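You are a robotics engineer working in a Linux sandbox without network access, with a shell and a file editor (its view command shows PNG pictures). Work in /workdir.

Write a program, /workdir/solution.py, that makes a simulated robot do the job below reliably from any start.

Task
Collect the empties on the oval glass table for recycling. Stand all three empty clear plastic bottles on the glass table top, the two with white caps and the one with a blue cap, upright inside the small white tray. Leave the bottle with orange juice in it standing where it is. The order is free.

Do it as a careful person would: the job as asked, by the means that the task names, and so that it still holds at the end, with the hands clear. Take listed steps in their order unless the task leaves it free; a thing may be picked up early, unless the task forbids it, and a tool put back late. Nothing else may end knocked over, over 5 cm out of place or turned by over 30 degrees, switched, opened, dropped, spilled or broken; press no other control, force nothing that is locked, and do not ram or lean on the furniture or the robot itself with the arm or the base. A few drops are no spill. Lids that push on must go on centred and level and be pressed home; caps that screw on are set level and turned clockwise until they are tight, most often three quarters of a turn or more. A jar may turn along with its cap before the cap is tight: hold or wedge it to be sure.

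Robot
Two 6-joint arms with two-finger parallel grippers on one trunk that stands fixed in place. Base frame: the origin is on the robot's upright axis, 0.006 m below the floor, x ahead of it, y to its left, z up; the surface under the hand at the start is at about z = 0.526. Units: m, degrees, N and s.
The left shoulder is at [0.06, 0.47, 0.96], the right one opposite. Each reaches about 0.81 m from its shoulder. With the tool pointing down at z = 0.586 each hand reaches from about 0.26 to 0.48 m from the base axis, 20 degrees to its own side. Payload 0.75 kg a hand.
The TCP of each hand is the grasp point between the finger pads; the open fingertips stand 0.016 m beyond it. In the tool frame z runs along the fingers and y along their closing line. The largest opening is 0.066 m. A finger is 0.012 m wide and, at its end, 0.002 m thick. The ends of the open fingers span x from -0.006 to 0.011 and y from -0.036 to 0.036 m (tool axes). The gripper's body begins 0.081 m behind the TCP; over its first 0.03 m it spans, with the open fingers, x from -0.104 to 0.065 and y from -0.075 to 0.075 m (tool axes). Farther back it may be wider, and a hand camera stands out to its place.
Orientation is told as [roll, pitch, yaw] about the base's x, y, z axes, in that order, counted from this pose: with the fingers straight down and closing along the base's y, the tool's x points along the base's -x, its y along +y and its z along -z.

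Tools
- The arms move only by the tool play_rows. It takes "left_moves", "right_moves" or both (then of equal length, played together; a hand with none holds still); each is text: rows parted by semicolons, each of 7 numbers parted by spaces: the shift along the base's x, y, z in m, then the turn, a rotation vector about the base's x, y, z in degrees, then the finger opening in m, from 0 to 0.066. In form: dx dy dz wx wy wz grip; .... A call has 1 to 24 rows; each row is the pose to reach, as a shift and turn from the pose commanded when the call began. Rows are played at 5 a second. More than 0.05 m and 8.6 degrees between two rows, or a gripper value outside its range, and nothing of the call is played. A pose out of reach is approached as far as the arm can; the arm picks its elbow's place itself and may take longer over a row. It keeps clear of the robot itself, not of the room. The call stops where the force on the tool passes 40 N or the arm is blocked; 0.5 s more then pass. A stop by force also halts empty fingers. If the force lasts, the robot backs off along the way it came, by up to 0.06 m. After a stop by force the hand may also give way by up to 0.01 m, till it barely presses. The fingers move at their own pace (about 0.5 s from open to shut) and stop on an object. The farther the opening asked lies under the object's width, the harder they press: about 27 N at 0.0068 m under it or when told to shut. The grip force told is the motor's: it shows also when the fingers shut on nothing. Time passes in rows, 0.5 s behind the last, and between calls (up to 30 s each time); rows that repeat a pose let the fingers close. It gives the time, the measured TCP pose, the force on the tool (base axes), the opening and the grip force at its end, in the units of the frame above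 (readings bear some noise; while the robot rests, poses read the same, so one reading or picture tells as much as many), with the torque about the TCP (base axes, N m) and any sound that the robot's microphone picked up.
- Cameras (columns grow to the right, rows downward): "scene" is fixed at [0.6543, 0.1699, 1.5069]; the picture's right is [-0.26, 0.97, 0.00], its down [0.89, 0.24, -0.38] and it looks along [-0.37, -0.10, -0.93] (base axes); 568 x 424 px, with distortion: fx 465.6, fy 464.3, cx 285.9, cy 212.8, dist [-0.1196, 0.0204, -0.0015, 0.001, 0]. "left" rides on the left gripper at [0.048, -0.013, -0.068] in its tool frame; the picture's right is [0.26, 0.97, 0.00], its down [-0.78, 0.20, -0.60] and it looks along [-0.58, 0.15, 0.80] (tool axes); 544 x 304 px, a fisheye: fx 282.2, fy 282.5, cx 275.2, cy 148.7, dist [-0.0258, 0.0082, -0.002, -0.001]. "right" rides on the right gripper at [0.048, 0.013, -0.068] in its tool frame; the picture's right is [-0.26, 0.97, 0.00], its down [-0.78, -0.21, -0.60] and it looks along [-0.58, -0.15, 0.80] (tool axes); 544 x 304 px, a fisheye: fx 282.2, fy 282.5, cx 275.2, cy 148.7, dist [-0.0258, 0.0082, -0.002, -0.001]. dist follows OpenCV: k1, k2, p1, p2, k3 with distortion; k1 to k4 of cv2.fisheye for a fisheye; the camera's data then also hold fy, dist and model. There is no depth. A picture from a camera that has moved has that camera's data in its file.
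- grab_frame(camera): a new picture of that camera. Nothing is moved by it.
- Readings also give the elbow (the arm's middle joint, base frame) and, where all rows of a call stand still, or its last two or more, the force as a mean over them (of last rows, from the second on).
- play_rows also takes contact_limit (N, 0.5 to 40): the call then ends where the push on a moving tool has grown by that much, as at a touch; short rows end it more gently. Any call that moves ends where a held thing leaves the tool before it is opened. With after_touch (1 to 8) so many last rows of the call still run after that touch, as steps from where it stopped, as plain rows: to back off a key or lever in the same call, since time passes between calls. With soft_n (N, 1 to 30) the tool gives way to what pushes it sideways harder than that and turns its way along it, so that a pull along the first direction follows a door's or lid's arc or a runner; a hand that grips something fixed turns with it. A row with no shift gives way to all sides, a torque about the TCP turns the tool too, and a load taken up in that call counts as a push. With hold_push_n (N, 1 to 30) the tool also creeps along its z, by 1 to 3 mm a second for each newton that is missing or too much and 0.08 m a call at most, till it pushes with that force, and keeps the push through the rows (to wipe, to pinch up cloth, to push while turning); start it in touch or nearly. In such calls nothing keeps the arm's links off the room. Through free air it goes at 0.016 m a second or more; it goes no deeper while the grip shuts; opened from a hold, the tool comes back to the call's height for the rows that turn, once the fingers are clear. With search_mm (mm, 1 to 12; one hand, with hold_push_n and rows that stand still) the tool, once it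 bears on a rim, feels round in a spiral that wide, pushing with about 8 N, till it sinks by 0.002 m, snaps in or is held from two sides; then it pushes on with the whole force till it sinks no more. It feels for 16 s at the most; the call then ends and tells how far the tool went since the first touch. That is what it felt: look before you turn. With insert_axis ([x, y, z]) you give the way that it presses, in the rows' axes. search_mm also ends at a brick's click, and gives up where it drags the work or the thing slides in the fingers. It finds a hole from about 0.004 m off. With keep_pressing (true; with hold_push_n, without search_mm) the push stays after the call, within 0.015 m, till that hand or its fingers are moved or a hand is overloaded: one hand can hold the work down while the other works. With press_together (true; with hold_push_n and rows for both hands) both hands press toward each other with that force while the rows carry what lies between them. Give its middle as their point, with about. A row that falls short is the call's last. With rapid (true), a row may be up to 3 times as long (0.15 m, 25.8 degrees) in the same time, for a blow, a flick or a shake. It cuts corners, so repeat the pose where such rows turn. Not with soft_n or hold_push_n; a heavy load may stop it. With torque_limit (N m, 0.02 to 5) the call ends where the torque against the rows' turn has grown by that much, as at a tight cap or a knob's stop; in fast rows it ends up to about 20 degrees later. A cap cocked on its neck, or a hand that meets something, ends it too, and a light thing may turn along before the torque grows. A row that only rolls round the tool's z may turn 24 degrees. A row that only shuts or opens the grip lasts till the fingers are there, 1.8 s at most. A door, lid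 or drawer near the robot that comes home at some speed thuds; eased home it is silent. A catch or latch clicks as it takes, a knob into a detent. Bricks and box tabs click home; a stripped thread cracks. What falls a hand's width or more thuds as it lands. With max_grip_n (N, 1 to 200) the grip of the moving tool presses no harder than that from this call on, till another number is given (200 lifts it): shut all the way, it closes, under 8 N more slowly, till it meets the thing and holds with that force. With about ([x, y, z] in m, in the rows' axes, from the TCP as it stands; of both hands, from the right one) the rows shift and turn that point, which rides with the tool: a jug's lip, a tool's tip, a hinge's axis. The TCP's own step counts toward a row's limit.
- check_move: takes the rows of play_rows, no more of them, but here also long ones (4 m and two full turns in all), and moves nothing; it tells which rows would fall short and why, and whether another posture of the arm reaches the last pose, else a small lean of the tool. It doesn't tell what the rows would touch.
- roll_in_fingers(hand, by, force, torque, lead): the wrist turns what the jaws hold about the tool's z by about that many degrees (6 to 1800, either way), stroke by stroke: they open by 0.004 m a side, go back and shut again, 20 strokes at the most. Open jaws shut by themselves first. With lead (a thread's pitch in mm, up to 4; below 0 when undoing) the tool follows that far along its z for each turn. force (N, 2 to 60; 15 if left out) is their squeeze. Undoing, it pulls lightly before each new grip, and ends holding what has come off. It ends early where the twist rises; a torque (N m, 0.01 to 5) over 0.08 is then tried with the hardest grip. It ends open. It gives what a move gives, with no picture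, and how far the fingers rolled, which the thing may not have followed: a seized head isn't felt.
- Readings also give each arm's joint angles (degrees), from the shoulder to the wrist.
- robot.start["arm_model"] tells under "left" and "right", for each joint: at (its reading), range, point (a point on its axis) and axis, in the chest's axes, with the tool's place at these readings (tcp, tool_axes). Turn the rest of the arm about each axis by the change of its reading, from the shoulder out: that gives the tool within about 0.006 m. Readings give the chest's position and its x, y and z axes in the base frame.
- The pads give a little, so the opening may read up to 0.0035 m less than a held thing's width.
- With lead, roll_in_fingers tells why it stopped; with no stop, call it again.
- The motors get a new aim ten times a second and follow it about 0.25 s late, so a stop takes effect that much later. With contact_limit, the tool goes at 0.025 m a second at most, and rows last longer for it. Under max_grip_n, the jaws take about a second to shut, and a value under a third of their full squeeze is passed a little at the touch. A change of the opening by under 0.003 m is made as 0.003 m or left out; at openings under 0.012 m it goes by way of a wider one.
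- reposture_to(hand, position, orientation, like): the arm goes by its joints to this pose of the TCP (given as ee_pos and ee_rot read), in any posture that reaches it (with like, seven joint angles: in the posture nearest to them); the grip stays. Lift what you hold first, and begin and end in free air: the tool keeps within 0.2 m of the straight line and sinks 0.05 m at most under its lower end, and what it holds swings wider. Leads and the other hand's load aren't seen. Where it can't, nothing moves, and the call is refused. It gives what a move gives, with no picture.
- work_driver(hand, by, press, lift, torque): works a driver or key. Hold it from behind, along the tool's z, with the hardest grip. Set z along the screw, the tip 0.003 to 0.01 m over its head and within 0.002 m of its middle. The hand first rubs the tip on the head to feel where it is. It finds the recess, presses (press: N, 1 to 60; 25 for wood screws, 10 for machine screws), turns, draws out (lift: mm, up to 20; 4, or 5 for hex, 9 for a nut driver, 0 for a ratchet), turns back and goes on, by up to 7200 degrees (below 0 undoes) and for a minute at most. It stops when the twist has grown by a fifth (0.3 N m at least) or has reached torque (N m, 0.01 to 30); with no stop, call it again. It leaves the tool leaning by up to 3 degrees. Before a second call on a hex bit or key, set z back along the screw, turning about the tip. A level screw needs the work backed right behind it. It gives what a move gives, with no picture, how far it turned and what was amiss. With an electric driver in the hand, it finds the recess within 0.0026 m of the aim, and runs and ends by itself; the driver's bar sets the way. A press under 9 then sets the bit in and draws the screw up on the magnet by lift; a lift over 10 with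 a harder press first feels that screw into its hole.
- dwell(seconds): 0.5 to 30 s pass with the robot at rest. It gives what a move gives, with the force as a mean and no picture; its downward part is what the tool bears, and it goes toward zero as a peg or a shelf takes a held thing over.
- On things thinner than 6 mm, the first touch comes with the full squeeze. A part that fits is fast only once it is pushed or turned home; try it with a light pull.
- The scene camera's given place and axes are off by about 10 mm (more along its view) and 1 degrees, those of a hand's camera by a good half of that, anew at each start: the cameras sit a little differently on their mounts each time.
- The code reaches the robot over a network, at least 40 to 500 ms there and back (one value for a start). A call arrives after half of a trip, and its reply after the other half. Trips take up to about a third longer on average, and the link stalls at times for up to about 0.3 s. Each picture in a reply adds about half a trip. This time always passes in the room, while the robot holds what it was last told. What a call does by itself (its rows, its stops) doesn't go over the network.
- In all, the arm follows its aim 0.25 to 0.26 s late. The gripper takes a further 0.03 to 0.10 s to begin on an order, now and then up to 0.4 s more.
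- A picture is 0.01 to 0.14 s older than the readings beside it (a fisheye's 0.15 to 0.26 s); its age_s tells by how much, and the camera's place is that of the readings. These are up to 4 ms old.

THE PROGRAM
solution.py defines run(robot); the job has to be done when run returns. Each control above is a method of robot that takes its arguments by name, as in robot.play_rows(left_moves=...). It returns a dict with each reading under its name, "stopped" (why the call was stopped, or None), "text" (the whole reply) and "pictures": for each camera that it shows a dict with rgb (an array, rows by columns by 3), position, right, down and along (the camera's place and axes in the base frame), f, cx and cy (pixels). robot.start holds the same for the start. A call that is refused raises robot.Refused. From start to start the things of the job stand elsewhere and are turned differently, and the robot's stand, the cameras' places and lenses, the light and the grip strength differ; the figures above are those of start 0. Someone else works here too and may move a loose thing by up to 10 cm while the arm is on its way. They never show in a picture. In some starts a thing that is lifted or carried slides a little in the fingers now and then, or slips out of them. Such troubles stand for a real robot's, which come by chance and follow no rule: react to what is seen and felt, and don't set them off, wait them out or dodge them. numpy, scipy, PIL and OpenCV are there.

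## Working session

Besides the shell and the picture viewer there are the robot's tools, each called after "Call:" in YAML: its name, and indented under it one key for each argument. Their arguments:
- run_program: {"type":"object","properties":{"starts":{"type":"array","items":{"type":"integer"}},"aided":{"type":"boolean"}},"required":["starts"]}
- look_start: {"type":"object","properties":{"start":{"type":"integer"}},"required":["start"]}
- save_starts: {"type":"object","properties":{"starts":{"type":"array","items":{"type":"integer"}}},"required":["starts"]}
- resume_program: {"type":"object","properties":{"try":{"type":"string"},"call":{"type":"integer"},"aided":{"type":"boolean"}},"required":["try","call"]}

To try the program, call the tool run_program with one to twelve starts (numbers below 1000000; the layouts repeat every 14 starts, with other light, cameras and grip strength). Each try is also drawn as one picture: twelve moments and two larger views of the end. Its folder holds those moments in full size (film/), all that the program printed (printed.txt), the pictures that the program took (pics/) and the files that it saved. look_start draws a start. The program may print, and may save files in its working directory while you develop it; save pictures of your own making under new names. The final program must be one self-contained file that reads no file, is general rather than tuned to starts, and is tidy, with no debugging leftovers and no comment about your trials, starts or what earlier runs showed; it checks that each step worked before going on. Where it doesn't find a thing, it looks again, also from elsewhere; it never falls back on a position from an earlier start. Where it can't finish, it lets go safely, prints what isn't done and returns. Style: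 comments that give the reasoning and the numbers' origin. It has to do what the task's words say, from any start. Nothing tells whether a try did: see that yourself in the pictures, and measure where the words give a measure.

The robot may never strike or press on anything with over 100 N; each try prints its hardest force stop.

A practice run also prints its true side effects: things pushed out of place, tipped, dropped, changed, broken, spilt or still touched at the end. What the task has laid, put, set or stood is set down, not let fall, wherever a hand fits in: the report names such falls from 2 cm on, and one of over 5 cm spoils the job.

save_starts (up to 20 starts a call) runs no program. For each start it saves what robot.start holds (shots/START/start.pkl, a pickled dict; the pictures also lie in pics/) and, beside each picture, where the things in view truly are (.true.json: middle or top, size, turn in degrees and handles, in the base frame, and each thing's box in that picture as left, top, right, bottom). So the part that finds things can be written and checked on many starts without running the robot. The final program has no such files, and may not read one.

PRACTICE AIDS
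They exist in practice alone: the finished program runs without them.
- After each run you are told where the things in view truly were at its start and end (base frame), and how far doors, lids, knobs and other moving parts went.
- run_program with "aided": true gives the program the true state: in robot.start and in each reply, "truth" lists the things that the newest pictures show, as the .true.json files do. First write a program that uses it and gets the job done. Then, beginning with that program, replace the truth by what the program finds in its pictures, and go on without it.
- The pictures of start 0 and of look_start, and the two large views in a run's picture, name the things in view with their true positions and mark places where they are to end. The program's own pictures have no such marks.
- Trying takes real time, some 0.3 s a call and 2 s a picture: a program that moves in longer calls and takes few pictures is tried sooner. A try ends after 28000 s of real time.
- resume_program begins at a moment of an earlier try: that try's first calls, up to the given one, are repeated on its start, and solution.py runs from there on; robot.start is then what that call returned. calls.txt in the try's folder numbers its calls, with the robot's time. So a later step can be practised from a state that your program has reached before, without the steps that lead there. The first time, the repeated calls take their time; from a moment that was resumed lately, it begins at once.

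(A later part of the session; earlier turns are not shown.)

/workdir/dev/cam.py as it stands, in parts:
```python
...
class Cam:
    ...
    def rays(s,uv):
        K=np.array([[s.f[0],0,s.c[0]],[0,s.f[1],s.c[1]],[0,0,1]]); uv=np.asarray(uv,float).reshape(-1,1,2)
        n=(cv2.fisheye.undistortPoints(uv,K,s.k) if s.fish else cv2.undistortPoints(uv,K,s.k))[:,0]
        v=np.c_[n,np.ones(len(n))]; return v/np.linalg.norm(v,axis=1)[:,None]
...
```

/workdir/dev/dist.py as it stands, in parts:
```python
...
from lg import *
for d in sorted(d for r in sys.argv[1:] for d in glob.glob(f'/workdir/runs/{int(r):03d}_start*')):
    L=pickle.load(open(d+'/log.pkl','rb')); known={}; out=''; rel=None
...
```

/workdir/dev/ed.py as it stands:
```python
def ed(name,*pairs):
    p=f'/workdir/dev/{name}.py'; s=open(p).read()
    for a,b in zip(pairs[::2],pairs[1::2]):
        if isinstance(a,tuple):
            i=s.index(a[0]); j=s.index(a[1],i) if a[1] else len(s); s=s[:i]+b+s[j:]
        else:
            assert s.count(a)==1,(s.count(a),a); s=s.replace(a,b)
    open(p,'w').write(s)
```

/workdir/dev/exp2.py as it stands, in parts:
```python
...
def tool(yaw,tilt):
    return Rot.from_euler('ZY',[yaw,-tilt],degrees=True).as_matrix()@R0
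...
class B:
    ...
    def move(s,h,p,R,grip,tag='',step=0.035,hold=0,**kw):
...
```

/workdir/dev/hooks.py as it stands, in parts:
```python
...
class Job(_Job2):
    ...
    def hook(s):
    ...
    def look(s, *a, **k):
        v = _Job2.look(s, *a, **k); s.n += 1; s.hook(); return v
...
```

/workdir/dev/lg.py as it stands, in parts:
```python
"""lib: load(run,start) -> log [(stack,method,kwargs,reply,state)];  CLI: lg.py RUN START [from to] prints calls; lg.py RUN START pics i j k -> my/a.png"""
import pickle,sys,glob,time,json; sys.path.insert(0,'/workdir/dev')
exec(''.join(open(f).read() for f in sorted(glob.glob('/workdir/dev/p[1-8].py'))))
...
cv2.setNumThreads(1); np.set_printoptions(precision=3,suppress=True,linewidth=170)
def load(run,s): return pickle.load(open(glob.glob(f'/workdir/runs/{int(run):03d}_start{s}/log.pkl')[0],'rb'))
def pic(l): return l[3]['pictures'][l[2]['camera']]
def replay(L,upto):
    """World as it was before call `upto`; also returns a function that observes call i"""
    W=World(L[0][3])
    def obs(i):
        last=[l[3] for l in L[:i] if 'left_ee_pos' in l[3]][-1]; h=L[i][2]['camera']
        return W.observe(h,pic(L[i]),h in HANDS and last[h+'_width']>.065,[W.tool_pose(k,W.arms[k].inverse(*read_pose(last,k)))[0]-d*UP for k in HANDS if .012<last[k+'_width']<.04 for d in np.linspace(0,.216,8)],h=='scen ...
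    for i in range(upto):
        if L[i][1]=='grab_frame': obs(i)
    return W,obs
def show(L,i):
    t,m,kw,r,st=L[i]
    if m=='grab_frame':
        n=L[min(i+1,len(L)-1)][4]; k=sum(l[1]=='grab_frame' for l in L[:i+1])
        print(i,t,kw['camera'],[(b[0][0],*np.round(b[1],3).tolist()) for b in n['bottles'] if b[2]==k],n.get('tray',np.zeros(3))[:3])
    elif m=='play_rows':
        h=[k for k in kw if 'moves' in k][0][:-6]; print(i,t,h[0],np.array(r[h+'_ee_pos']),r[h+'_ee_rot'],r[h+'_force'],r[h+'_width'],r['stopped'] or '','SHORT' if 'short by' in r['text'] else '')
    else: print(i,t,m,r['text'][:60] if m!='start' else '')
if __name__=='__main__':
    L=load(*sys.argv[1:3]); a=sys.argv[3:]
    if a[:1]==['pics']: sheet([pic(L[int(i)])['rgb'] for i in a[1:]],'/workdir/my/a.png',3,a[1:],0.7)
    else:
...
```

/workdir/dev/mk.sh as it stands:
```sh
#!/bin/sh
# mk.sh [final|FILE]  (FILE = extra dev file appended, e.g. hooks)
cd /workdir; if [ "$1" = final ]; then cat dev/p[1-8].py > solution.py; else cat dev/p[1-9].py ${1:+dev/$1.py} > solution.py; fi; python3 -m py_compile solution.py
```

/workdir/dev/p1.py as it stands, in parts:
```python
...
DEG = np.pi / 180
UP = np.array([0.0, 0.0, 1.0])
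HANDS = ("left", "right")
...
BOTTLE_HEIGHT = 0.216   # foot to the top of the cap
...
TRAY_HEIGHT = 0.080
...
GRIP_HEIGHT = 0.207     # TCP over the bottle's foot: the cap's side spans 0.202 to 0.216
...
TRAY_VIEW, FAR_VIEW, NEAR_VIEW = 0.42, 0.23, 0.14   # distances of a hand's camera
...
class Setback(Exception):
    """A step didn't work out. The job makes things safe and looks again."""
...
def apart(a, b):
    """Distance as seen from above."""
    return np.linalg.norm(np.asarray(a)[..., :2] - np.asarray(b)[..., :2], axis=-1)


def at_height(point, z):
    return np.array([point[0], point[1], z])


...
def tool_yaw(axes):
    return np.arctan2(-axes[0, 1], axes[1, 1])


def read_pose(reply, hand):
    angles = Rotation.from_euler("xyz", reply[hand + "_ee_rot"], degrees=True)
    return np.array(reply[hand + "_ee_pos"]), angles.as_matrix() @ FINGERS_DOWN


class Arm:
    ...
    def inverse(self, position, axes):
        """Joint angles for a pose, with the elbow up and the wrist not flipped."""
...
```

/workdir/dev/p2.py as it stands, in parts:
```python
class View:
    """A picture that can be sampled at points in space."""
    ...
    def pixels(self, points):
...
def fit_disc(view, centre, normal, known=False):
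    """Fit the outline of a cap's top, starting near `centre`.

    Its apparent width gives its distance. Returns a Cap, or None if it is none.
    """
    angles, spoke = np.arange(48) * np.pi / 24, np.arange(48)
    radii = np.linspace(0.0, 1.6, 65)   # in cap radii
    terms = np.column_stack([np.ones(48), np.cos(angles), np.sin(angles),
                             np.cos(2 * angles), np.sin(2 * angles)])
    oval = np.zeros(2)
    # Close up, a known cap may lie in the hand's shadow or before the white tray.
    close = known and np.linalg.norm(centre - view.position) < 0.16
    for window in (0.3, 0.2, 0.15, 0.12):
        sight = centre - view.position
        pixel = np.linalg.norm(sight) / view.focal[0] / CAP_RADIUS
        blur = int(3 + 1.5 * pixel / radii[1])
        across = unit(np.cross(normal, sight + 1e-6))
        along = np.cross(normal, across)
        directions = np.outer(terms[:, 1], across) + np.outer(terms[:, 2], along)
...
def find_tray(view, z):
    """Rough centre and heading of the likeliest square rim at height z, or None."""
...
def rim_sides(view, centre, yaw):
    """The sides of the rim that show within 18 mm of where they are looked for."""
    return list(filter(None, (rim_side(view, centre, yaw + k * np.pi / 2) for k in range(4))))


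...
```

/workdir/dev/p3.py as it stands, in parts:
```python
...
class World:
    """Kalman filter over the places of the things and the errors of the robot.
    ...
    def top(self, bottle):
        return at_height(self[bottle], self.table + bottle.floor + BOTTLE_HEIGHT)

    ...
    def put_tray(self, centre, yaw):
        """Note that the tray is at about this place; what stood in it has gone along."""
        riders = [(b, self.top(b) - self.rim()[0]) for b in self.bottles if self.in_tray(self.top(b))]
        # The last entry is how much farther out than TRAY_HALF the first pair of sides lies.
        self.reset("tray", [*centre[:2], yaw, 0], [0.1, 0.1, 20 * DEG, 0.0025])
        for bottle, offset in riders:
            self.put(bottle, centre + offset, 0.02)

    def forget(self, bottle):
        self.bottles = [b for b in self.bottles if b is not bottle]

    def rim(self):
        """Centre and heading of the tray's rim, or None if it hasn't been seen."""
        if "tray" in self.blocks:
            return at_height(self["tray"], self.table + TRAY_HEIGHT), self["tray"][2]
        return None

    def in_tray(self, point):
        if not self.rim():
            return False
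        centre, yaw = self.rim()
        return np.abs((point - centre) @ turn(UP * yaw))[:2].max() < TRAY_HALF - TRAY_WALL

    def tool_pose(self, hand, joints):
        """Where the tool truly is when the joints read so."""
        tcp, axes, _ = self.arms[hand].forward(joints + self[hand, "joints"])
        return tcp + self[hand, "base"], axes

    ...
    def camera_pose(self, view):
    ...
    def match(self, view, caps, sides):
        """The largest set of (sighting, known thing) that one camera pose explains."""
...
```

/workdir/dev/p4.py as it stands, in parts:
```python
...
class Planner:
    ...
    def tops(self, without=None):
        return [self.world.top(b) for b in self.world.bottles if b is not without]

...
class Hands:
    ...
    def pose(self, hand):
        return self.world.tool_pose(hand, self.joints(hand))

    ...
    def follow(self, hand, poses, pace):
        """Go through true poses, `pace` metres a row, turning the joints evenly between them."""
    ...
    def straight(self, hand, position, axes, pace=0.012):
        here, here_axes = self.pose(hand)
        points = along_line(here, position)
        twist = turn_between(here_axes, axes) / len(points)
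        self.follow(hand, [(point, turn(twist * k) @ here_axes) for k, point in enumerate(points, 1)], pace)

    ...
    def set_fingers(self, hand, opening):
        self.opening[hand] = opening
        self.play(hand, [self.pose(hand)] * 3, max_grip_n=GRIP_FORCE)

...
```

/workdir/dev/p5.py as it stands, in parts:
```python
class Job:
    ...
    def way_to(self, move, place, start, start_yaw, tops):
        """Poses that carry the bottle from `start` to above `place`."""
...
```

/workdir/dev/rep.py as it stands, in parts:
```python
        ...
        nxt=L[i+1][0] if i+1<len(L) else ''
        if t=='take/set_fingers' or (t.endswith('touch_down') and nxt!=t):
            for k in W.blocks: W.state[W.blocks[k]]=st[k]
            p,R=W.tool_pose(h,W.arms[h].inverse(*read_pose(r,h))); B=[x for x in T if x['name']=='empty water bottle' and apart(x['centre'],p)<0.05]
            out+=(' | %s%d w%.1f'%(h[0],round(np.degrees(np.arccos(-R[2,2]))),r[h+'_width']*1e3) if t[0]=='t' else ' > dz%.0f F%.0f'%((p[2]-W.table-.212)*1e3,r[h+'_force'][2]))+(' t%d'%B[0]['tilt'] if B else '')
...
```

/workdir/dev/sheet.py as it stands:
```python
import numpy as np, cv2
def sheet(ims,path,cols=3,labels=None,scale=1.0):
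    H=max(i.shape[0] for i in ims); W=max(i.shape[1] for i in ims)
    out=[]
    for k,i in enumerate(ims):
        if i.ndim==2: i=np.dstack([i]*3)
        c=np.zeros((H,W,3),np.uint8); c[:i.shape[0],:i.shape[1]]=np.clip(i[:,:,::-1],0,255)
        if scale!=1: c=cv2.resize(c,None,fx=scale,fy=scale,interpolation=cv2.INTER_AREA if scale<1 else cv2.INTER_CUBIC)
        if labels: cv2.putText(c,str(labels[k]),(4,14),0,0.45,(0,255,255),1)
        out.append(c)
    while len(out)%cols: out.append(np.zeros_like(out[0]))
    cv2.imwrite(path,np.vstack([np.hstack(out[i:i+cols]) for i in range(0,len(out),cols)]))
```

```bash
cd /workdir && cat > dev/cmp.py <<'E'
"""cmp.py RUN START hand upto: logged vs replayed estimates after each picture"""
import sys; sys.path.insert(0,'/workdir/dev')
from lg import *
L=load(*sys.argv[1:3]); h=sys.argv[3]; W,obs=replay(L,0); np.set_printoptions(precision=1)
a=int(sys.argv[5]) if len(sys.argv)>5 else 0
for i in range(int(sys.argv[4])):
    if L[i][1]=='grab_frame':
        obs(i); n=L[i+1][4]
        if i>=a: print(i,L[i][2]['camera'][0],n[h,'joints']/DEG,n['tray'][:2]*1e3,n['table']*1e3,'| replay',W[h,'joints']/DEG,W['tray'][:2]*1e3,W['table']*1e3)
E
python3 dev/cmp.py 15 6001 right 46 & python3 dev/cmp.py 15 6005 right 84 > my/o.txt; wait; echo; cat my/o.txt
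```

```text
4 s [0. 0. 0. 0. 0. 0.] [ 628.  -149.5] [520.5] | replay [0. 0. 0. 0. 0. 0.] [ 628.  -149.5] [520.5]
6 r [-0.  -0.1 -0.1  2.2 -0.1 -0.1] [ 548.1 -113.9] [516.2] | replay [ 0.1 -0.  -0.   0.9 -0.4 -0.1] [ 629.1 -150.2] [520.3]
8 r [-1.  -0.1 -0.1  1.8 -0.4 -8. ] [ 557.2 -106.4] [517.1] | replay [-0.9 -0.2 -0.1  4.3 -0.1 -2.4] [ 602.8 -156.7] [514.3]
10 r [ -1.6  -0.1  -0.2   3.4   0.6 -10.6] [ 547.9 -101.1] [514.4] | replay [-0.8 -0.2 -0.1  4.7  0.1 -2.4] [ 598.1 -156.3] [514.]
13 r [-2.2 -0.2 -0.2  3.3  1.  -8.6] [ 546.9 -115. ] [514.] | replay [-0.7 -0.2 -0.2  4.8  0.1 -2.2] [ 597.7 -156.2] [514.1]
16 r [-2.7 -0.1 -0.2  3.5  0.8 -8.3] [ 549.1 -117.3] [514.] | replay [-0.7 -0.2 -0.2  4.8  0.1 -2.3] [ 597.7 -156.3] [514.2]
19 s [-2.7 -0.2 -0.2  3.5  0.8 -8.3] [ 611.8 -167.4] [514.1] | replay [-0.8 -0.2 -0.2  4.8  0.1 -2.2] [ 597.9 -156.5] [514.3]
21 s [-2.7 -0.2 -0.2  3.5  0.8 -8.3] [ 611.8 -167.5] [514.1] | replay [-0.8 -0.2 -0.2  4.8  0.1 -2.2] [ 598.  -156.7] [514.3]
22 r [-1.9 -0.3 -0.2  3.4  0.6 -8.2] [ 604.6 -170. ] [515.1] | replay [-0.7 -0.2 -0.2  4.8  0.2 -2.1] [ 597.2 -156.6] [514.3]
39 r [-2.6 -0.3 -0.2  3.6  0.5 -6.9] [ 608.7 -173.6] [515.3] | replay [-0.7 -0.2 -0.2  4.8  0.2 -2. ] [ 597.  -156.9] [514.1]
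43 s [-3.1 -0.3 -0.2  3.6  0.5 -6.8] [ 612.6 -180. ] [515.3] | replay [-0.7 -0.2 -0.2  4.8  0.2 -2. ] [ 597.1 -157. ] [514.1]
45 r [-3.7 -0.6 -0.3  3.9  0.2 -4.5] [ 629.5 -167.2] [518.1] | replay [-0.9 -0.2 -0.1  4.8  0.2 -2.1] [ 598.2 -159.5] [514.2]

3 s [0. 0. 0. 0. 0. 0.] [524.2 -57.1] [516.] | replay [0. 0. 0. 0. 0. 0.] [524.2 -57.1] [516.]
6 r [ 0.4 -0.1 -0.  -0.2  0.7 -1.7] [532.3 -50.2] [512.8] | replay [ 0.4 -0.1 -0.  -0.2  0.7 -1.7] [532.3 -50.2] [512.8]
8 r [ 0.2 -0.1 -0.  -0.1  0.8 -2.1] [532.  -50.5] [512.4] | replay [ 0.2 -0.1 -0.  -0.1  0.8 -2.1] [532.  -50.5] [512.4]
10 r [ 0.2 -0.   0.1  0.1  0.9 -2.1] [531.2 -50.4] [511.3] | replay [ 0.2 -0.   0.1  0.1  0.9 -2.1] [531.2 -50.4] [511.3]
13 r [ 0.1 -0.  -0.   0.3  1.1 -2.4] [531.9 -50.8] [511.7] | replay [ 0.1 -0.  -0.   0.3  1.2 -2.4] [531.9 -51. ] [512.2]
15 r [ 0.1 -0.   0.   0.3  1.1 -2.4] [531.8 -51. ] [511.8] | replay [ 0.  -0.   0.   0.3  1.2 -2.4] [531.9 -51.2] [512.2]
17 r [ 0.1 -0.   0.   0.3  1.1 -2.4] [531.8 -50.9] [511.8] | replay [ 0.  -0.1  0.   0.3  1.2 -2.4] [531.9 -51.1] [512.2]
20 s [ 0.1 -0.   0.   0.3  1.1 -2.4] [532.  -50.9] [511.7] | replay [ 0.  -0.   0.   0.3  1.2 -2.4] [532. -51.] [512.2]
23 r [ 0.  -0.  -0.   0.3  1.1 -2.4] [532.2 -50.7] [511.8] | replay [ 0.  -0.  -0.   0.3  1.1 -2.4] [532.2 -50.8] [512.2]
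25 r [ 0.  -0.  -0.   0.3  1.1 -2.4] [532.3 -50.6] [511.8] | replay [ 0.  -0.  -0.   0.3  1.1 -2.4] [532.3 -50.7] [512.2]
27 r [ 0.  -0.   0.   0.3  1.1 -2.5] [532.3 -50.6] [511.7] | replay [ 0.  -0.   0.   0.3  1.1 -2.4] [532.3 -50.7] [512.]
30 r [ 0.  -0.   0.1  0.3  1.  -2.5] [532.5 -50.6] [511.4] | replay [ 0.  -0.   0.1  0.3  1.  -2.5] [532.5 -50.6] [511.8]
33 r [-0.  -0.   0.1  0.3  1.  -2.5] [532.6 -50.8] [511.9] | replay [-0.   0.   0.1  0.2  1.  -2.5] [533.3 -51.2] [511.8]
36 s [-0.  -0.   0.1  0.3  1.  -2.5] [514.9 -61.9] [511.9] | replay [-0.   0.   0.1  0.2  1.  -2.5] [533.4 -51.1] [511.7]
38 s [-0.  -0.   0.1  0.3  1.  -2.5] [532.6 -50.8] [511.8] | replay [-0.   0.   0.1  0.2  1.  -2.5] [533.4 -51.1] [511.7]
39 r [-0.  -0.   0.1  0.3  1.  -2.5] [532.5 -50.7] [511.8] | replay [-0.   0.   0.1  0.3  1.  -2.5] [533.5 -50.7] [511.8]
41 s [-0.  -0.   0.1  0.3  1.  -2.5] [532.5 -50.6] [511.8] | replay [-0.   0.   0.1  0.3  1.  -2.5] [533.5 -50.7] [511.8]
43 s [-0.  -0.   0.1  0.3  1.  -2.5] [532.5 -50.6] [511.8] | replay [-0.   0.   0.1  0.3  1.  -2.5] [533.6 -50.7] [511.8]
44 r [-0.  -0.   0.1  0.3  1.  -2.5] [532.5 -50.6] [511.8] | replay [-0.   0.   0.1  0.3  1.  -2.5] [533.6 -50.7] [511.8]
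59 r [ 0.2 -0.   0.   0.3  1.1 -2.4] [528.9 -50.3] [512.2] | replay [-0.  -0.   0.1  0.3  1.  -2.5] [533.4 -50.5] [512.]
63 s [ 0.2 -0.1  0.1  0.3  1.2 -2.3] [528.6 -50.8] [512.3] | replay [-0.  -0.   0.1  0.3  1.  -2.5] [533.4 -50.5] [512.]
66 r [ 0.2 -0.1  0.1  0.3  1.2 -2.3] [528.7 -51.3] [512.6] | replay [-0.  -0.   0.1  0.3  1.  -2.5] [533.5 -50.6] [512.]
68 r [ 0.2 -0.2  0.1  0.3  1.2 -2.3] [529.  -51.6] [513.] | replay [-0.  -0.1  0.1  0.3  1.  -2.5] [533.5 -50.7] [512.3]
70 r [ 0.2 -0.2  0.1  0.3  1.2 -2.3] [529.1 -51.6] [513.1] | replay [-0.  -0.1  0.1  0.3  1.1 -2.5] [533.7 -50.8] [512.5]
72 r [ 0.2 -0.2  0.1  0.3  1.2 -2.3] [529.3 -51.5] [513.1] | replay [-0.  -0.1  0.1  0.3  1.1 -2.5] [533.6 -50.8] [512.7]
74 s [ 0.1 -0.2  0.2  0.3  1.2 -2.3] [529.3 -51.5] [513.2] | replay [-0.  -0.1  0.1  0.3  1.1 -2.5] [533.6 -50.8] [512.7]
77 r [ 0.1 -0.2  0.1  0.3  1.2 -2.3] [529.4 -51.6] [513.3] | replay [-0.  -0.1  0.1  0.3  1.1 -2.5] [533.6 -50.8] [512.7]
79 r [ 0.1 -0.2  0.2  0.3  1.2 -2.3] [529.4 -51.8] [513.3] | replay [-0.  -0.1  0.1  0.3  1.1 -2.5] [533.5 -50.9] [512.7]
81 r [ 0.1 -0.2  0.2  0.3  1.2 -2.3] [529.3 -51.7] [513.3] | replay [-0.  -0.1  0.1  0.3  1.1 -2.4] [533.3 -50.8] [513.]
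83 r [ 0.1 -0.2  0.1  0.3  1.2 -2.3] [529.3 -51.9] [513.4] | replay [-0.  -0.1  0.1  0.3  1.1 -2.5] [533.4 -51.1] [513.1]
```

```bash
cd /workdir && python3 - <<'E'
import sys; sys.path.insert(0,'dev')
from ed import ed
ed('lg',"h=='scene' or pic(L[i])['position'][2]>.97)","h=='scene' or ('look_at' in L[i][0] and 'confirm' not in L[i][0] and pic(L[i])['position'][2]>.93))")
E
python3 - <<'E'
import sys; sys.path.insert(0,'/workdir/dev')
from lg import *
def run(r,s,ids,hook):
    L=load(r,s); W,obs=replay(L,0); ims=[]; m0=W.match; got=[]
    def m(view,caps,sides):
        x=m0(view,caps,sides); got[:]=x; return x
    W.match=m
    for i in range(max(ids)+1):
        if L[i][1]!='grab_frame': continue
        v=obs(i); im=pic(L[i])['rgb'].copy()
        if i in hook: W.state[W.blocks['tray']]+=hook[i]
        if i in ids:
            print(i,W['right','joints']/DEG,[(round(a.weight,1),b) if isinstance(a,Side) else 'cap' for a,b in got])
            for a,b in got:
                if isinstance(a,Side):
                    uv=v.pixels(v.position+a.rays@v.axes.T).round().astype(int); cv2.line(im,tuple(uv[0].tolist()),tuple(uv[1].tolist()),(255,0,0),1)
            ims.append(im)
    return ims
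sheet(run(15,6001,[8,10,13],{6:[-.06,.06,0,0]})+run(15,6005,[59],{}),'/workdir/my/a.png',2)
E
```

```text
8 [-0.973 -0.064 -0.108  2.001 -0.388 -7.238] [(np.float32(19.9), 2), 'cap', (np.float32(19.8), 0)]
10 [-1.617 -0.15  -0.185  3.528  0.531 -9.72 ] [(np.float32(22.4), 2), (np.float32(22.9), 0), 'cap']
13 [-2.24  -0.161 -0.211  3.43   0.928 -7.832] [(np.float32(18.3), 2), 'cap', (np.float32(19.7), 0)]
59 [-0.035 -0.042  0.054  0.292  1.014 -2.522] [(np.float32(11.9), 1), (np.float32(15.9), 0)]
```

View /workdir/my/a.png

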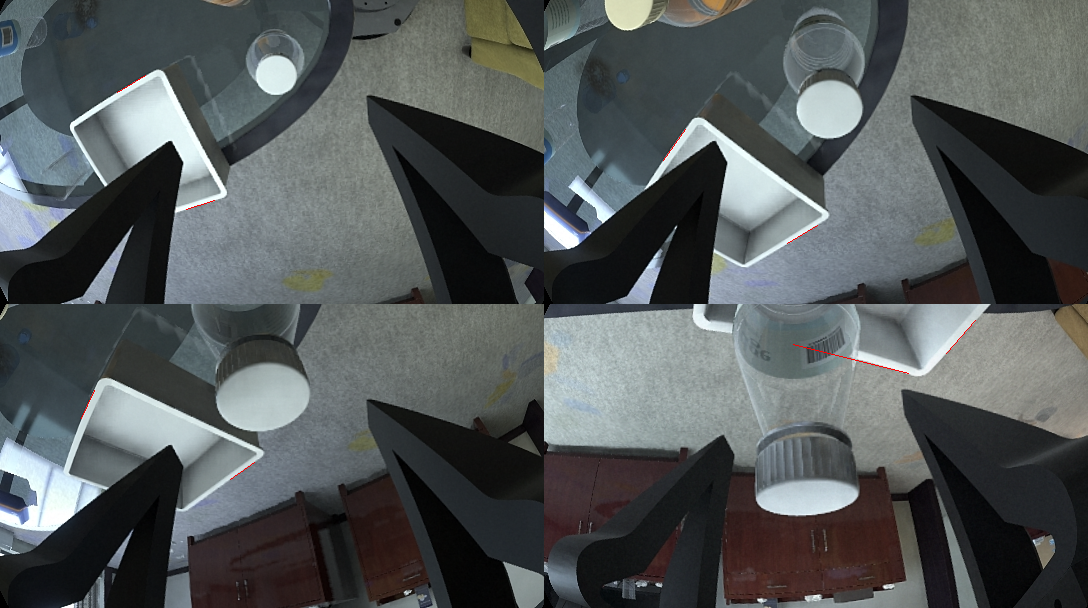

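```bash
cd /workdir && cat > dev/tseek.py <<'E'
import sys; sys.path.insert(0,'/workdir/dev')
import lg
from lg import *
from multiprocessing import Pool
def one(d):
    L=pickle.load(open(d+'/log.pkl','rb')); W,obs=replay(L,0); out=''; o0=W.observe; p0=W.put_tray; cur=[0]
    W.observe=lambda c,p,f,h,s: o0(c,p,f,h,True)
    def put(c,y):
        nonlocal out
        if W.rim(): out+=' | %d %s %s'%(cur[0],L[cur[0]][2]['camera'][0],np.round((c-W.rim()[0])[:2]*1e3))
        p0(c,y)
    W.put_tray=put; t=time.time(); n=0
    for i,l in enumerate(L):
        if l[1]=='grab_frame': cur[0]=i; obs(i); n+=1
    return d[14:]+' %.2fs'%((time.time()-t)/n)+out
if __name__=='__main__':
    ds=[d for r in sys.argv[1:] for d in glob.glob(f'/workdir/runs/{int(r):03d}_start*')]
    for o in Pool(2).map(one,ds,1):
        if '|' in o: print(o)
E
time python3 dev/tseek.py 12 13 14
```

```text
012_start1072 0.57s | 6 r [ 6. 22.]
012_start73 0.51s | 6 l [21. 20.]
012_start61 0.63s | 6 r [ -4. -33.]
012_start68 0.61s | 6 r [56. 13.]
012_start60 0.66s | 45 r [-26. -12.]
012_start66 0.57s | 6 l [-18. -21.]
013_start31457 0.63s | 6 r [ 18. -20.]
013_start123458 0.63s | 6 l [ 25. -15.] | 102 r [22. -2.]
013_start20001 0.57s | 6 r [ 22. -30.] | 8 r [-35. -19.] | 19 s [25.  1.]
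013_start55502 0.56s | 45 r [13.  7.]
013_start456797 0.65s | 7 r [-21.   0.]
013_start61119 0.51s | 6 r [ 27. -31.]
013_start345690 0.62s | 6 l [-12.  47.] | 78 r [-8. 23.]
013_start90213 0.57s | 6 r [-23.  -5.]
014_start5007 0.58s | 6 r [ 15. -26.] | 8 r [-38. -18.] | 20 s [25. -0.]
014_start5010 0.59s | 6 r [36. 14.]
014_start5006 0.66s | 6 r [ 5. 25.]
014_start5012 0.51s | 6 l [-8. 19.]
014_start5002 0.61s | 5 l [ -6. -27.] | 90 r [ -3. -11.]
014_start5000 0.50s | 43 l [-13.  51.]
014_start5005 0.54s | 6 l [19.  1.]
014_start5004 0.58s | 6 l [-9. 17.]
014_start5003 0.58s | 7 r [ -0. -15.]
014_start5001 0.60s | 6 l [ 5. 39.] | 105 s [ 3. -2.]
real	4m37.720s
user	8m47.010s
sys	0m9.743s
```

```bash
cd /workdir && cat > dev/tacc.py <<'E'
"""tacc.py RUN.. : replay aided logs; error (mm) of the held bottle's believed place against the tray before each touch-down"""
import sys; sys.path.insert(0,'/workdir/dev')
import lg
from lg import *
from multiprocessing import Pool
def one(d):
    L=pickle.load(open(d+'/log.pkl','rb')); W,obs=replay(L,0); out=[]; p0=W.put_tray; cur=[0]; resets=[]
    def put(c,y):
        if W.rim(): resets.append(cur[0])
        p0(c,y)
    W.put_tray=put; tray=None
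    for i,(t,m,kw,r,st) in enumerate(L):
        T=r.get('truth') or []; tray=next((np.array(x['centre']) for x in T if x['name']=='white tray'),tray)
        if m=='grab_frame': cur[0]=i; obs(i)
        if m!='play_rows': continue
        h=[k for k in kw if 'moves' in k][0][:-6]; q=W.arms[h].inverse(*read_pose(r,h))
        if t.endswith('take/set_fingers'):
            q0=q
            for b in list(W.bottles):
                if apart(W[b],W.tool_pose(h,q)[0])<.03: W.forget(b); held=b
        if t.endswith('let_go/set_fingers') and .038<r[h+'_width']<.045: W.put(held,W.tool_pose(h,q)[0],.006)
        if t.endswith('set_down/straight'):
            p,R=W.tool_pose(h,q); ax=R@W.tool_pose(h,q0)[1].T@UP; B=[x for x in T if x['name']=='empty water bottle' and apart(x['centre'],p)<0.05]
            if B: out.append(apart(p-.1*ax-W.rim()[0],np.array(B[0]['centre'])-tray)*1e3)
    return d[14:],out,resets
if __name__=='__main__':
    ds=sorted(d for r in sys.argv[1:] for d in glob.glob(f'/workdir/runs/{int(r):03d}_start*')); R=Pool(2).map(one,ds,1)
    print('; '.join(f'{d[9:]} {np.round(o).astype(int)} {r or ""}' for d,o,r in R)); a=np.concatenate([o for _,o,_ in R]); print('rms',np.sqrt(np.mean(a**2)),'max',a.max())
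E
python3 dev/tacc.py 13 14; python3 - <<'E'
import sys; sys.path.insert(0,'dev')
from ed import ed
ed('p3','fingers_open, held, seek_tray):','fingers_open, held):',''', whose round foot looks
        like a cap. Only with `seek_tray` is the tray looked for away from its known place.''',''': its round foot looks like a cap.''',
('        sides = rim_sides(view, *self.rim()) if','        for cap in caps:'),'''        matches = self.match_or_move_tray(view, caps)
''','''    def observe_fingers(self''','''    def match_or_move_tray(self, view, caps):
        """Match the caps and the tray's rim, noting first if the tray has been moved."""
        matches = self.match(view, caps, rim_sides(view, *self.rim()) if self.rim() else [])
        explained = sum(seen.weight for seen, _ in matches if isinstance(seen, Side))
        tray = find_tray(view, self.table + TRAY_HEIGHT)
        sides = rim_sides(view, *tray) if tray else []
        corner = any(abs(np.sin(a.facing - b.facing)) > 0.7 for a, b in itertools.combinations(sides, 2))
        # A new place takes a clear corner, and half a side more than the old one explains.
        if not corner or sum(side.weight for side in sides) <= max(42, explained + 17):
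            return matches
        # If a bottle on the table is off in the same way, it is the camera that is off.
        matches = self.match(view, caps, sides) if self.rim() else []
        bottles = [thing for seen, thing in matches if isinstance(seen, Cap)]
        if len(matches) - len(bottles) == len(sides) and not all(self.in_tray(self.top(b)) for b in bottles):
            return matches
        self.put_tray(*tray)
        return self.match(view, caps, sides)

    def observe_fingers(self''')
ed('p5','def look(self, camera, seek_tray=False):','def look(self, camera):',', held, seek_tray or camera not in HANDS)',', held)','self.look(hand, seek_tray=distance > FAR_VIEW)','self.look(hand)')
ed('lg',",h=='scene' or ('look_at' in L[i][0] and 'confirm' not in L[i][0] and pic(L[i])['position'][2]>.93))",")")
E
python3 dev/tacc.py 13 14
```

```text
123458 [3 2 1] [6, 102]; 20001 [6 1 0] [6, 8, 19]; 234571 [4 2 4 3] ; 31457 [1 0 1] [6]; 345690 [1 2 2] [6, 78]; 456797 [1 3 0] [7]; 48213 [2 3 3] ; 55502 [1 0 1] [45]; 61119 [2 2 1] [6]; 73340 [2 2 2] ; 88871 [2 2 4] ; 90213 [1 1 2] [6]; 5000 [2 1 1] [43]; 5001 [2 1 2] [6]; 5002 [3 3 2] [5, 90]; 5003 [2 2 1] [7]; 5004 [1 1 1] [6]; 5005 [1 1 1] [6]; 5006 [5 2 3] [6]; 5007 [4 2 2] [6]; 5008 [1 1 2] ; 5010 [1 2 3] [6]; 5011 [4 1 0] ; 5012 [1 2 2] [6]
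rms 2.1365043401023778 max 5.7101411569850855
123458 [3 2 1] [102]; 20001 [1 0 1] [6, 8]; 234571 [4 2 4 3] ; 31457 [2 1 1] ; 345690 [1 2 1] ; 456797 [1 3 0] ; 48213 [2 3 3] ; 55502 [1 0 1] ; 61119 [2 2 1] [6]; 73340 [2 2 2] ; 88871 [2 2 4] ; 90213 [1 1 2] ; 5000 [2 1 1] ; 5001 [2 1 2] [6]; 5002 [3 3 2] ; 5003 [2 2 1] ; 5004 [1 1 1] ; 5005 [1 1 1] ; 5006 [5 2 3] ; 5007 [4 2 2] [6]; 5008 [1 1 2] ; 5010 [1 2 3] ; 5011 [4 1 0] ; 5012 [1 2 2] 
rms 2.046749339655931 max 5.056670937867579
```

```bash
cd /workdir && python3 - <<'E'
import sys; sys.path.insert(0,'/workdir/dev')
from lg import *
out=[]
for d in sorted(glob.glob('/workdir/runs/01[234]_*')):
    L=pickle.load(open(d+'/log.pkl','rb')); W=World(L[0][3]); o=[]
    for i,l in enumerate(L):
        if l[0]=='deliver/look' and l[2]['camera']!='scene':
            h=l[2]['camera']
            for k in W.blocks: W.state[W.blocks[k]]=L[i+1][4][k]
            v=View(h,pic(l)); off,mt=W.mounts[h]; tool=v.axes@mt.T; v.joints=W.arms[h].inverse(v.position-tool@off,tool); v.position,v.axes=W.camera_pose(v)
            top=W.tool_pose(h,v.joints)[0]+.009*UP
            caps=[c for c in (fit_disc(v,top-s*UP,UP,True) for s in (0,.007,.014,.021)) if c]
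            if caps:
                c=max(caps,key=lambda c:c.support); o.append('%d(%.1f)'%(round((top-v.position-v.axes@c.local)[2]*1e3),c.support))
            else: o.append('None@%d'%i)
    out.append(d[23:]+': '+' '.join(o))
print('; '.join(out))
E
```

```text
1072: -1(0.8) 22(0.9) 1(0.9); 60: 0(0.9) 1(0.9) -2(1.0); 61: 1(0.9) 0(1.0) 0(0.9); 66: -2(0.9) 2(0.9) 2(0.9); 67: -1(1.0) -1(0.9) -2(0.9); 68: -2(0.8) 0(0.9) 1(0.8); 69: 1(0.9) 0(1.0) -1(0.9); 73: 0(0.9) 1(1.0) 0(1.0); 123458: -1(0.9) 1(1.0) -1(0.9); 20001: -2(1.0) 3(1.0) 0(0.9); 234571: 0(0.9) -2(1.0) 1(0.9); 31457: 1(0.9) 0(0.9) 1(0.9); 345690: 1(0.9) 0(0.9) -1(1.0); 456797: 0(0.9) 13(1.0) 2(0.9); 48213: -1(0.9) -1(1.0) 0(0.9); 55502: -3(0.9) -1(1.0) 1(1.0); 61119: -1(1.0) 2(0.9) 0(0.9); 73340: 1(0.9) 0(0.9) -2(0.8); 88871: 9(0.9) 2(0.9) 0(0.9); 90213: -1(0.9) -2(1.0) 0(0.9); 5000: 0(0.9) 0(0.9) 1(0.9); 5001: -1(0.9) -1(1.0) 2(1.0); 5002: -3(1.0) -1(0.9) -1(1.0); 5003: -1(0.9) -3(0.9) 0(0.9); 5004: 2(1.0) 1(0.9) 3(1.0); 5005: 1(0.9) -2(0.9) 0(0.9); 5006: -2(0.9) -1(0.9) 1(1.0); 5007: 0(1.0) 3(1.0) -1(0.9); 5008: 0(0.9) -1(0.9) 0(0.9); 5010: -1(0.8) -1(0.9) -3(0.9); 5011: -2(0.9) 0(0.9) 1(0.9); 5012: -1(0.9) None@56 0(1.0)
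```

```bash
cd /workdir && python3 - <<'E'
import sys; sys.path.insert(0,'dev')
from ed import ed
ed('p5','''        hands.straight(hand, at_height(grip, lifted[2]), axes)
        return move
''','''        hands.straight(hand, at_height(grip, lifted[2]), axes)
        # The pads reach 11 mm below the cap. A weaker hold is renewed, but not endlessly.
        if self.slide(hand) > 0.012 and self.regrips < 4:
            self.regrips += 1
            raise Setback("the cap has slid to the fingertips")
        return move

    def slide(self, hand):
        """How far the held cap is seen to have slid down the pads."""
        view = self.look(hand)
        top = self.hands.pose(hand)[0] + (BOTTLE_HEIGHT - GRIP_HEIGHT) * UP
        fits = [fit_disc(view, top - depth * UP, known=True) for depth in (0, 0.007, 0.014, 0.021)]
        cap = max(filter(None, fits), key=lambda cap: cap.support, default=None)
        return (top - view.position - view.axes @ cap.local)[2] if cap else 0.0
''','''and its move

''','''and its move
        self.regrips = 0

''','''        # A cap that has slid down the pads by 2 cm is about to leave them, so
        # from that height on the foot may touch.
        hands.straight(hand, place + 0.022 * UP, axes, 0.008)''','''        # A cap can slide 24 mm before it leaves the pads, so from there on the foot may touch.
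        hands.straight(hand, place + 0.024 * UP, axes, 0.008)''')
ed('p2','def fit_disc(view, centre, normal, known=False)','def fit_disc(view, centre, known=False)','np.cross(normal, sight + 1e-6)','np.cross(UP, sight + 1e-6)','np.cross(normal, across)','np.cross(UP, across)','(sight @ normal)','sight[2]','fit_disc(view, centre, UP, known=True)','fit_disc(view, centre, known=True)','fit_disc(view, centre, UP) for','fit_disc(view, centre) for')
E
cat > dev/drops.py <<'E'


_Job2 = Job
class Job(_Job2):
    """dev only: let the bottle fall at the top of the lift (mode 0) or part way along the carry (mode 1)"""
    def __init__(s, robot):
        _Job2.__init__(s, robot); s.rng = np.random.default_rng(int(robot.start['pictures']['scene']['rgb'].sum())); s.plan = list(DROPS)
    def deliver(s, move):
        mode = s.plan.pop(0) if s.plan else None
        if mode is None: return _Job2.deliver(s, move)
        h = s.hands; p, a = h.pose(move.hand)
        if mode:
            way = s.way_to(move, move.slot, p, tool_yaw(a), s.planner.tops()); k = int(len(way) * s.rng.uniform(*mode))
            h.follow(move.hand, way[:k + 1], 0.02)
        print('DROP', len(s.robot.log), np.round(h.pose(move.hand)[0], 2))
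        h.set_fingers(move.hand, 0.038); s.robot.dwell(seconds=1); h.set_fingers(move.hand, 0)
        raise Setback('dropped')
DROPS = [0, None, 0, None, (0.3, 1.0)]
E
sh dev/mk.sh drops
```

```text
(no output)
```

Call:
run_program:
  starts: [7000,7002,7004,7007,7009,7011]
  aided: true

```text
start 7000: the program ran to its end; ended at 533 s after 295 calls; force stops 0; side effects: bottle table tipped; bottle sideboard was dropped, not set down; bottle table was dropped, not set down; picture: runs/016_start7000/film.png
truly, at the start (base frame, m): empty water bottle middle [0.416, -0.137, 0.632], turned -160.0 degrees; white tray middle [0.531, 0.211, 0.566], turned 143.0 degrees; empty water bottle middle [0.359, 0.026, 0.632], turned 161.0 degrees; empty water bottle middle [0.397, 0.325, 0.632], turned -69.0 degrees; bottle cap middle [0.416, -0.137, 0.735], turned -160.0 degrees; bottle cap middle [0.397, 0.325, 0.735], turned -69.0 degrees; bottle cap middle [0.359, 0.026, 0.735], turned 161.0 degrees; bottle cap middle [0.235, 0.186, 0.735], turned -166.0 degrees; juice bottle middle [0.235, 0.186, 0.632], turned -166.0 degrees; used glass middle [0.65, 0.079, 0.576], turned -136.0 degrees
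truly, at the end (base frame, m): empty water bottle middle [0.564, -0.081, 0.557], turned 62.0 degrees; white tray middle [0.531, 0.211, 0.566], turned 143.0 degrees; empty water bottle middle [0.205, -0.406, 0.037], turned -137.0 degrees; empty water bottle middle [0.544, 0.141, 0.637], turned -80.0 degrees
DROP 19 [ 0.42 -0.14  0.86]
Looking again: dropped
DROP 191 [0.36 0.02 0.86]
Looking again: dropped
Not done: only 1 of the three empties were seen standing in the tray.

start 7002: the program ran to its end; ended at 623 s after 305 calls; force stops 0; side effects: bottle table tipped; bottle table was dropped, not set down; picture: runs/016_start7002/film.png
truly, at the start (base frame, m): empty water bottle middle [0.287, 0.438, 0.626], turned -104.0 degrees; white tray middle [0.273, 0.091, 0.56], turned 98.0 degrees; empty water bottle middle [0.4, 0.268, 0.626], turned 166.0 degrees; empty water bottle middle [0.443, -0.094, 0.626], turned 125.0 degrees; bottle cap middle [0.287, 0.438, 0.729], turned -104.0 degrees; bottle cap middle [0.4, 0.268, 0.729], turned 166.0 degrees; bottle cap middle [0.447, 0.006, 0.729], turned -24.0 degrees; bottle cap middle [0.443, -0.094, 0.729], turned 125.0 degrees; juice bottle middle [0.447, 0.006, 0.626], turned -24.0 degrees; used glass middle [0.181, 0.393, 0.57], turned 6.0 degrees
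truly, at the end (base frame, m): empty water bottle middle [0.235, 0.033, 0.631], turned -134.0 degrees; white tray middle [0.273, 0.091, 0.56], turned 98.0 degrees; empty water bottle middle [0.581, 0.268, 0.551], turned -38.0 degrees; empty water bottle middle [0.323, 0.051, 0.631], turned 141.0 degrees
DROP 20 [ 0.44 -0.09  0.84]
Looking again: dropped
DROP 82 [0.41 0.27 0.85]
Looking again: dropped
Not done: only 2 of the three empties were seen standing in the tray.

start 7004: the program ran to its end; ended at 734 s after 316 calls; force stops 0; side effects: bottle table tipped; bottle table tipped; bottle table was dropped, not set down; bottle table was dropped, not set down; picture: runs/016_start7004/film.png
truly, at the start (base frame, m): empty water bottle middle [0.504, 0.153, 0.621], turned -147.0 degrees; white tray middle [0.342, 0.106, 0.555], turned -49.0 degrees; empty water bottle middle [0.503, -0.144, 0.621], turned -128.0 degrees; empty water bottle middle [0.254, -0.072, 0.621], turned 67.0 degrees; bottle cap middle [0.504, 0.153, 0.724], turned -147.0 degrees; bottle cap middle [0.329, -0.145, 0.724], turned -79.0 degrees; bottle cap middle [0.503, -0.144, 0.724], turned -128.0 degrees; bottle cap middle [0.254, -0.072, 0.724], turned 67.0 degrees; juice bottle middle [0.329, -0.145, 0.621], turned -79.0 degrees; used glass middle [0.569, 0.365, 0.565], turned -49.0 degrees
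truly, at the end (base frame, m): empty water bottle middle [0.339, 0.172, 0.626], turned -155.0 degrees; white tray middle [0.342, 0.106, 0.555], turned -49.0 degrees; empty water bottle middle [0.337, -0.373, 0.026], turned -68.0 degrees; empty water bottle middle [0.212, -0.629, 0.026], turned 177.0 degrees
DROP 22 [ 0.26 -0.08  0.85]
Looking again: dropped
DROP 194 [ 0.51 -0.14  0.84]
Looking again: dropped
Not done: only 1 of the three empties were seen standing in the tray.

start 7007: the program ran to its end; ended at 389 s after 242 calls; force stops 0; side effects: bottle table tipped; bottle table was dropped, not set down; picture: runs/016_start7007/film.png
truly, at the start (base frame, m): empty water bottle middle [0.509, 0.67, 0.624], turned -81.0 degrees; white tray middle [0.337, 0.525, 0.558], turned -95.0 degrees; empty water bottle middle [0.566, 0.476, 0.624], turned 111.0 degrees; empty water bottle middle [0.427, 0.268, 0.624], turned 96.0 degrees; used glass middle [0.303, 0.773, 0.568], turned 2.0 degrees; bottle cap middle [0.427, 0.268, 0.727], turned 96.0 degrees; bottle cap middle [0.509, 0.67, 0.727], turned -81.0 degrees
truly, at the end (base frame, m): empty water bottle middle [0.291, 0.574, 0.629], turned -80.0 degrees; white tray middle [0.337, 0.525, 0.558], turned -95.0 degrees; empty water bottle middle [0.987, 0.402, 0.029], turned 78.0 degrees; empty water bottle middle [0.366, 0.469, 0.63], turned 128.0 degrees; bottle cap middle [0.291, 0.574, 0.732], turned -80.0 degrees; survey sheet middle [0.736, -0.613, 0.623], its own corners [[0.835, -0.694, 0.622], [0.846, -0.547, 0.631], [0.637, -0.533, 0.626], [0.627, -0.679, 0.606]], 100% lying open; bottle cap middle [0.366, 0.469, 0.733], turned 128.0 degrees
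DROP 19 [0.43 0.27 0.85]
Looking again: dropped
DROP 79 [0.43 0.27 0.85]
Looking again: dropped
DROP 141 [0.45 0.54 0.85]
Looking again: dropped
Not done: only 2 of the three empties were seen standing in the tray.

start 7009: the program ran to its end; ended at 571 s after 298 calls; force stops 0; side effects: bottle sideboard was dropped, not set down; picture: runs/016_start7009/film.png
truly, at the start (base frame, m): empty water bottle middle [0.555, -0.516, 0.62], turned 90.0 degrees; white tray middle [0.597, -0.168, 0.553], turned 58.0 degrees; empty water bottle middle [0.348, -0.407, 0.62], turned -24.0 degrees; empty water bottle middle [0.355, -0.088, 0.62], turned -65.0 degrees; bottle cap middle [0.348, -0.407, 0.723], turned -24.0 degrees; bottle cap middle [0.355, -0.088, 0.723], turned -65.0 degrees; bottle cap middle [0.314, -0.2, 0.723], turned -163.0 degrees; bottle cap middle [0.555, -0.516, 0.723], turned 90.0 degrees; juice bottle middle [0.314, -0.2, 0.62], turned -163.0 degrees
truly, at the end (base frame, m): empty water bottle middle [0.223, -0.352, 0.543], turned 172.0 degrees; white tray middle [0.597, -0.168, 0.553], turned 58.0 degrees; empty water bottle middle [0.533, -0.185, 0.625], turned -9.0 degrees; empty water bottle middle [0.611, -0.233, 0.625], turned -93.0 degrees
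DROP 19 [ 0.35 -0.41  0.85]
Looking again: dropped
DROP 80 [ 0.56 -0.52  0.84]
Looking again: dropped
Not done: only 2 of the three empties were seen standing in the tray.

start 7011: the program ran to its end; ended at 483 s after 282 calls; force stops 0; side effects: bottle table tipped; bottle sideboard was dropped, not set down; bottle table was dropped, not set down; picture: runs/016_start7011/film.png
truly, at the start (base frame, m): empty water bottle middle [0.549, -0.641, 0.622], turned -43.0 degrees; white tray middle [0.605, -0.274, 0.556], turned 43.0 degrees; empty water bottle middle [0.375, -0.46, 0.622], turned 14.0 degrees; empty water bottle middle [0.38, -0.152, 0.622], turned -86.0 degrees; bottle cap middle [0.375, -0.46, 0.725], turned 14.0 degrees; bottle cap middle [0.38, -0.152, 0.725], turned -86.0 degrees; bottle cap middle [0.339, -0.29, 0.725], turned -168.0 degrees; juice bottle middle [0.339, -0.29, 0.622], turned -168.0 degrees; bottle cap middle [0.549, -0.641, 0.725], turned -43.0 degrees
truly, at the end (base frame, m): empty water bottle middle [0.457, -0.551, 0.547], turned 51.0 degrees; white tray middle [0.605, -0.274, 0.556], turned 43.0 degrees; empty water bottle middle [0.537, -0.279, 0.627], turned 34.0 degrees; empty water bottle middle [0.442, 0.178, 0.027], turned 41.0 degrees
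DROP 20 [ 0.38 -0.15  0.84]
Looking again: dropped
DROP 175 [ 0.55 -0.64  0.84]
Looking again: dropped
Not done: only 1 of the three empties were seen standing in the tray.
```

```bash
cd /workdir; sh dev/mk.sh
```

```text
(no output)
```

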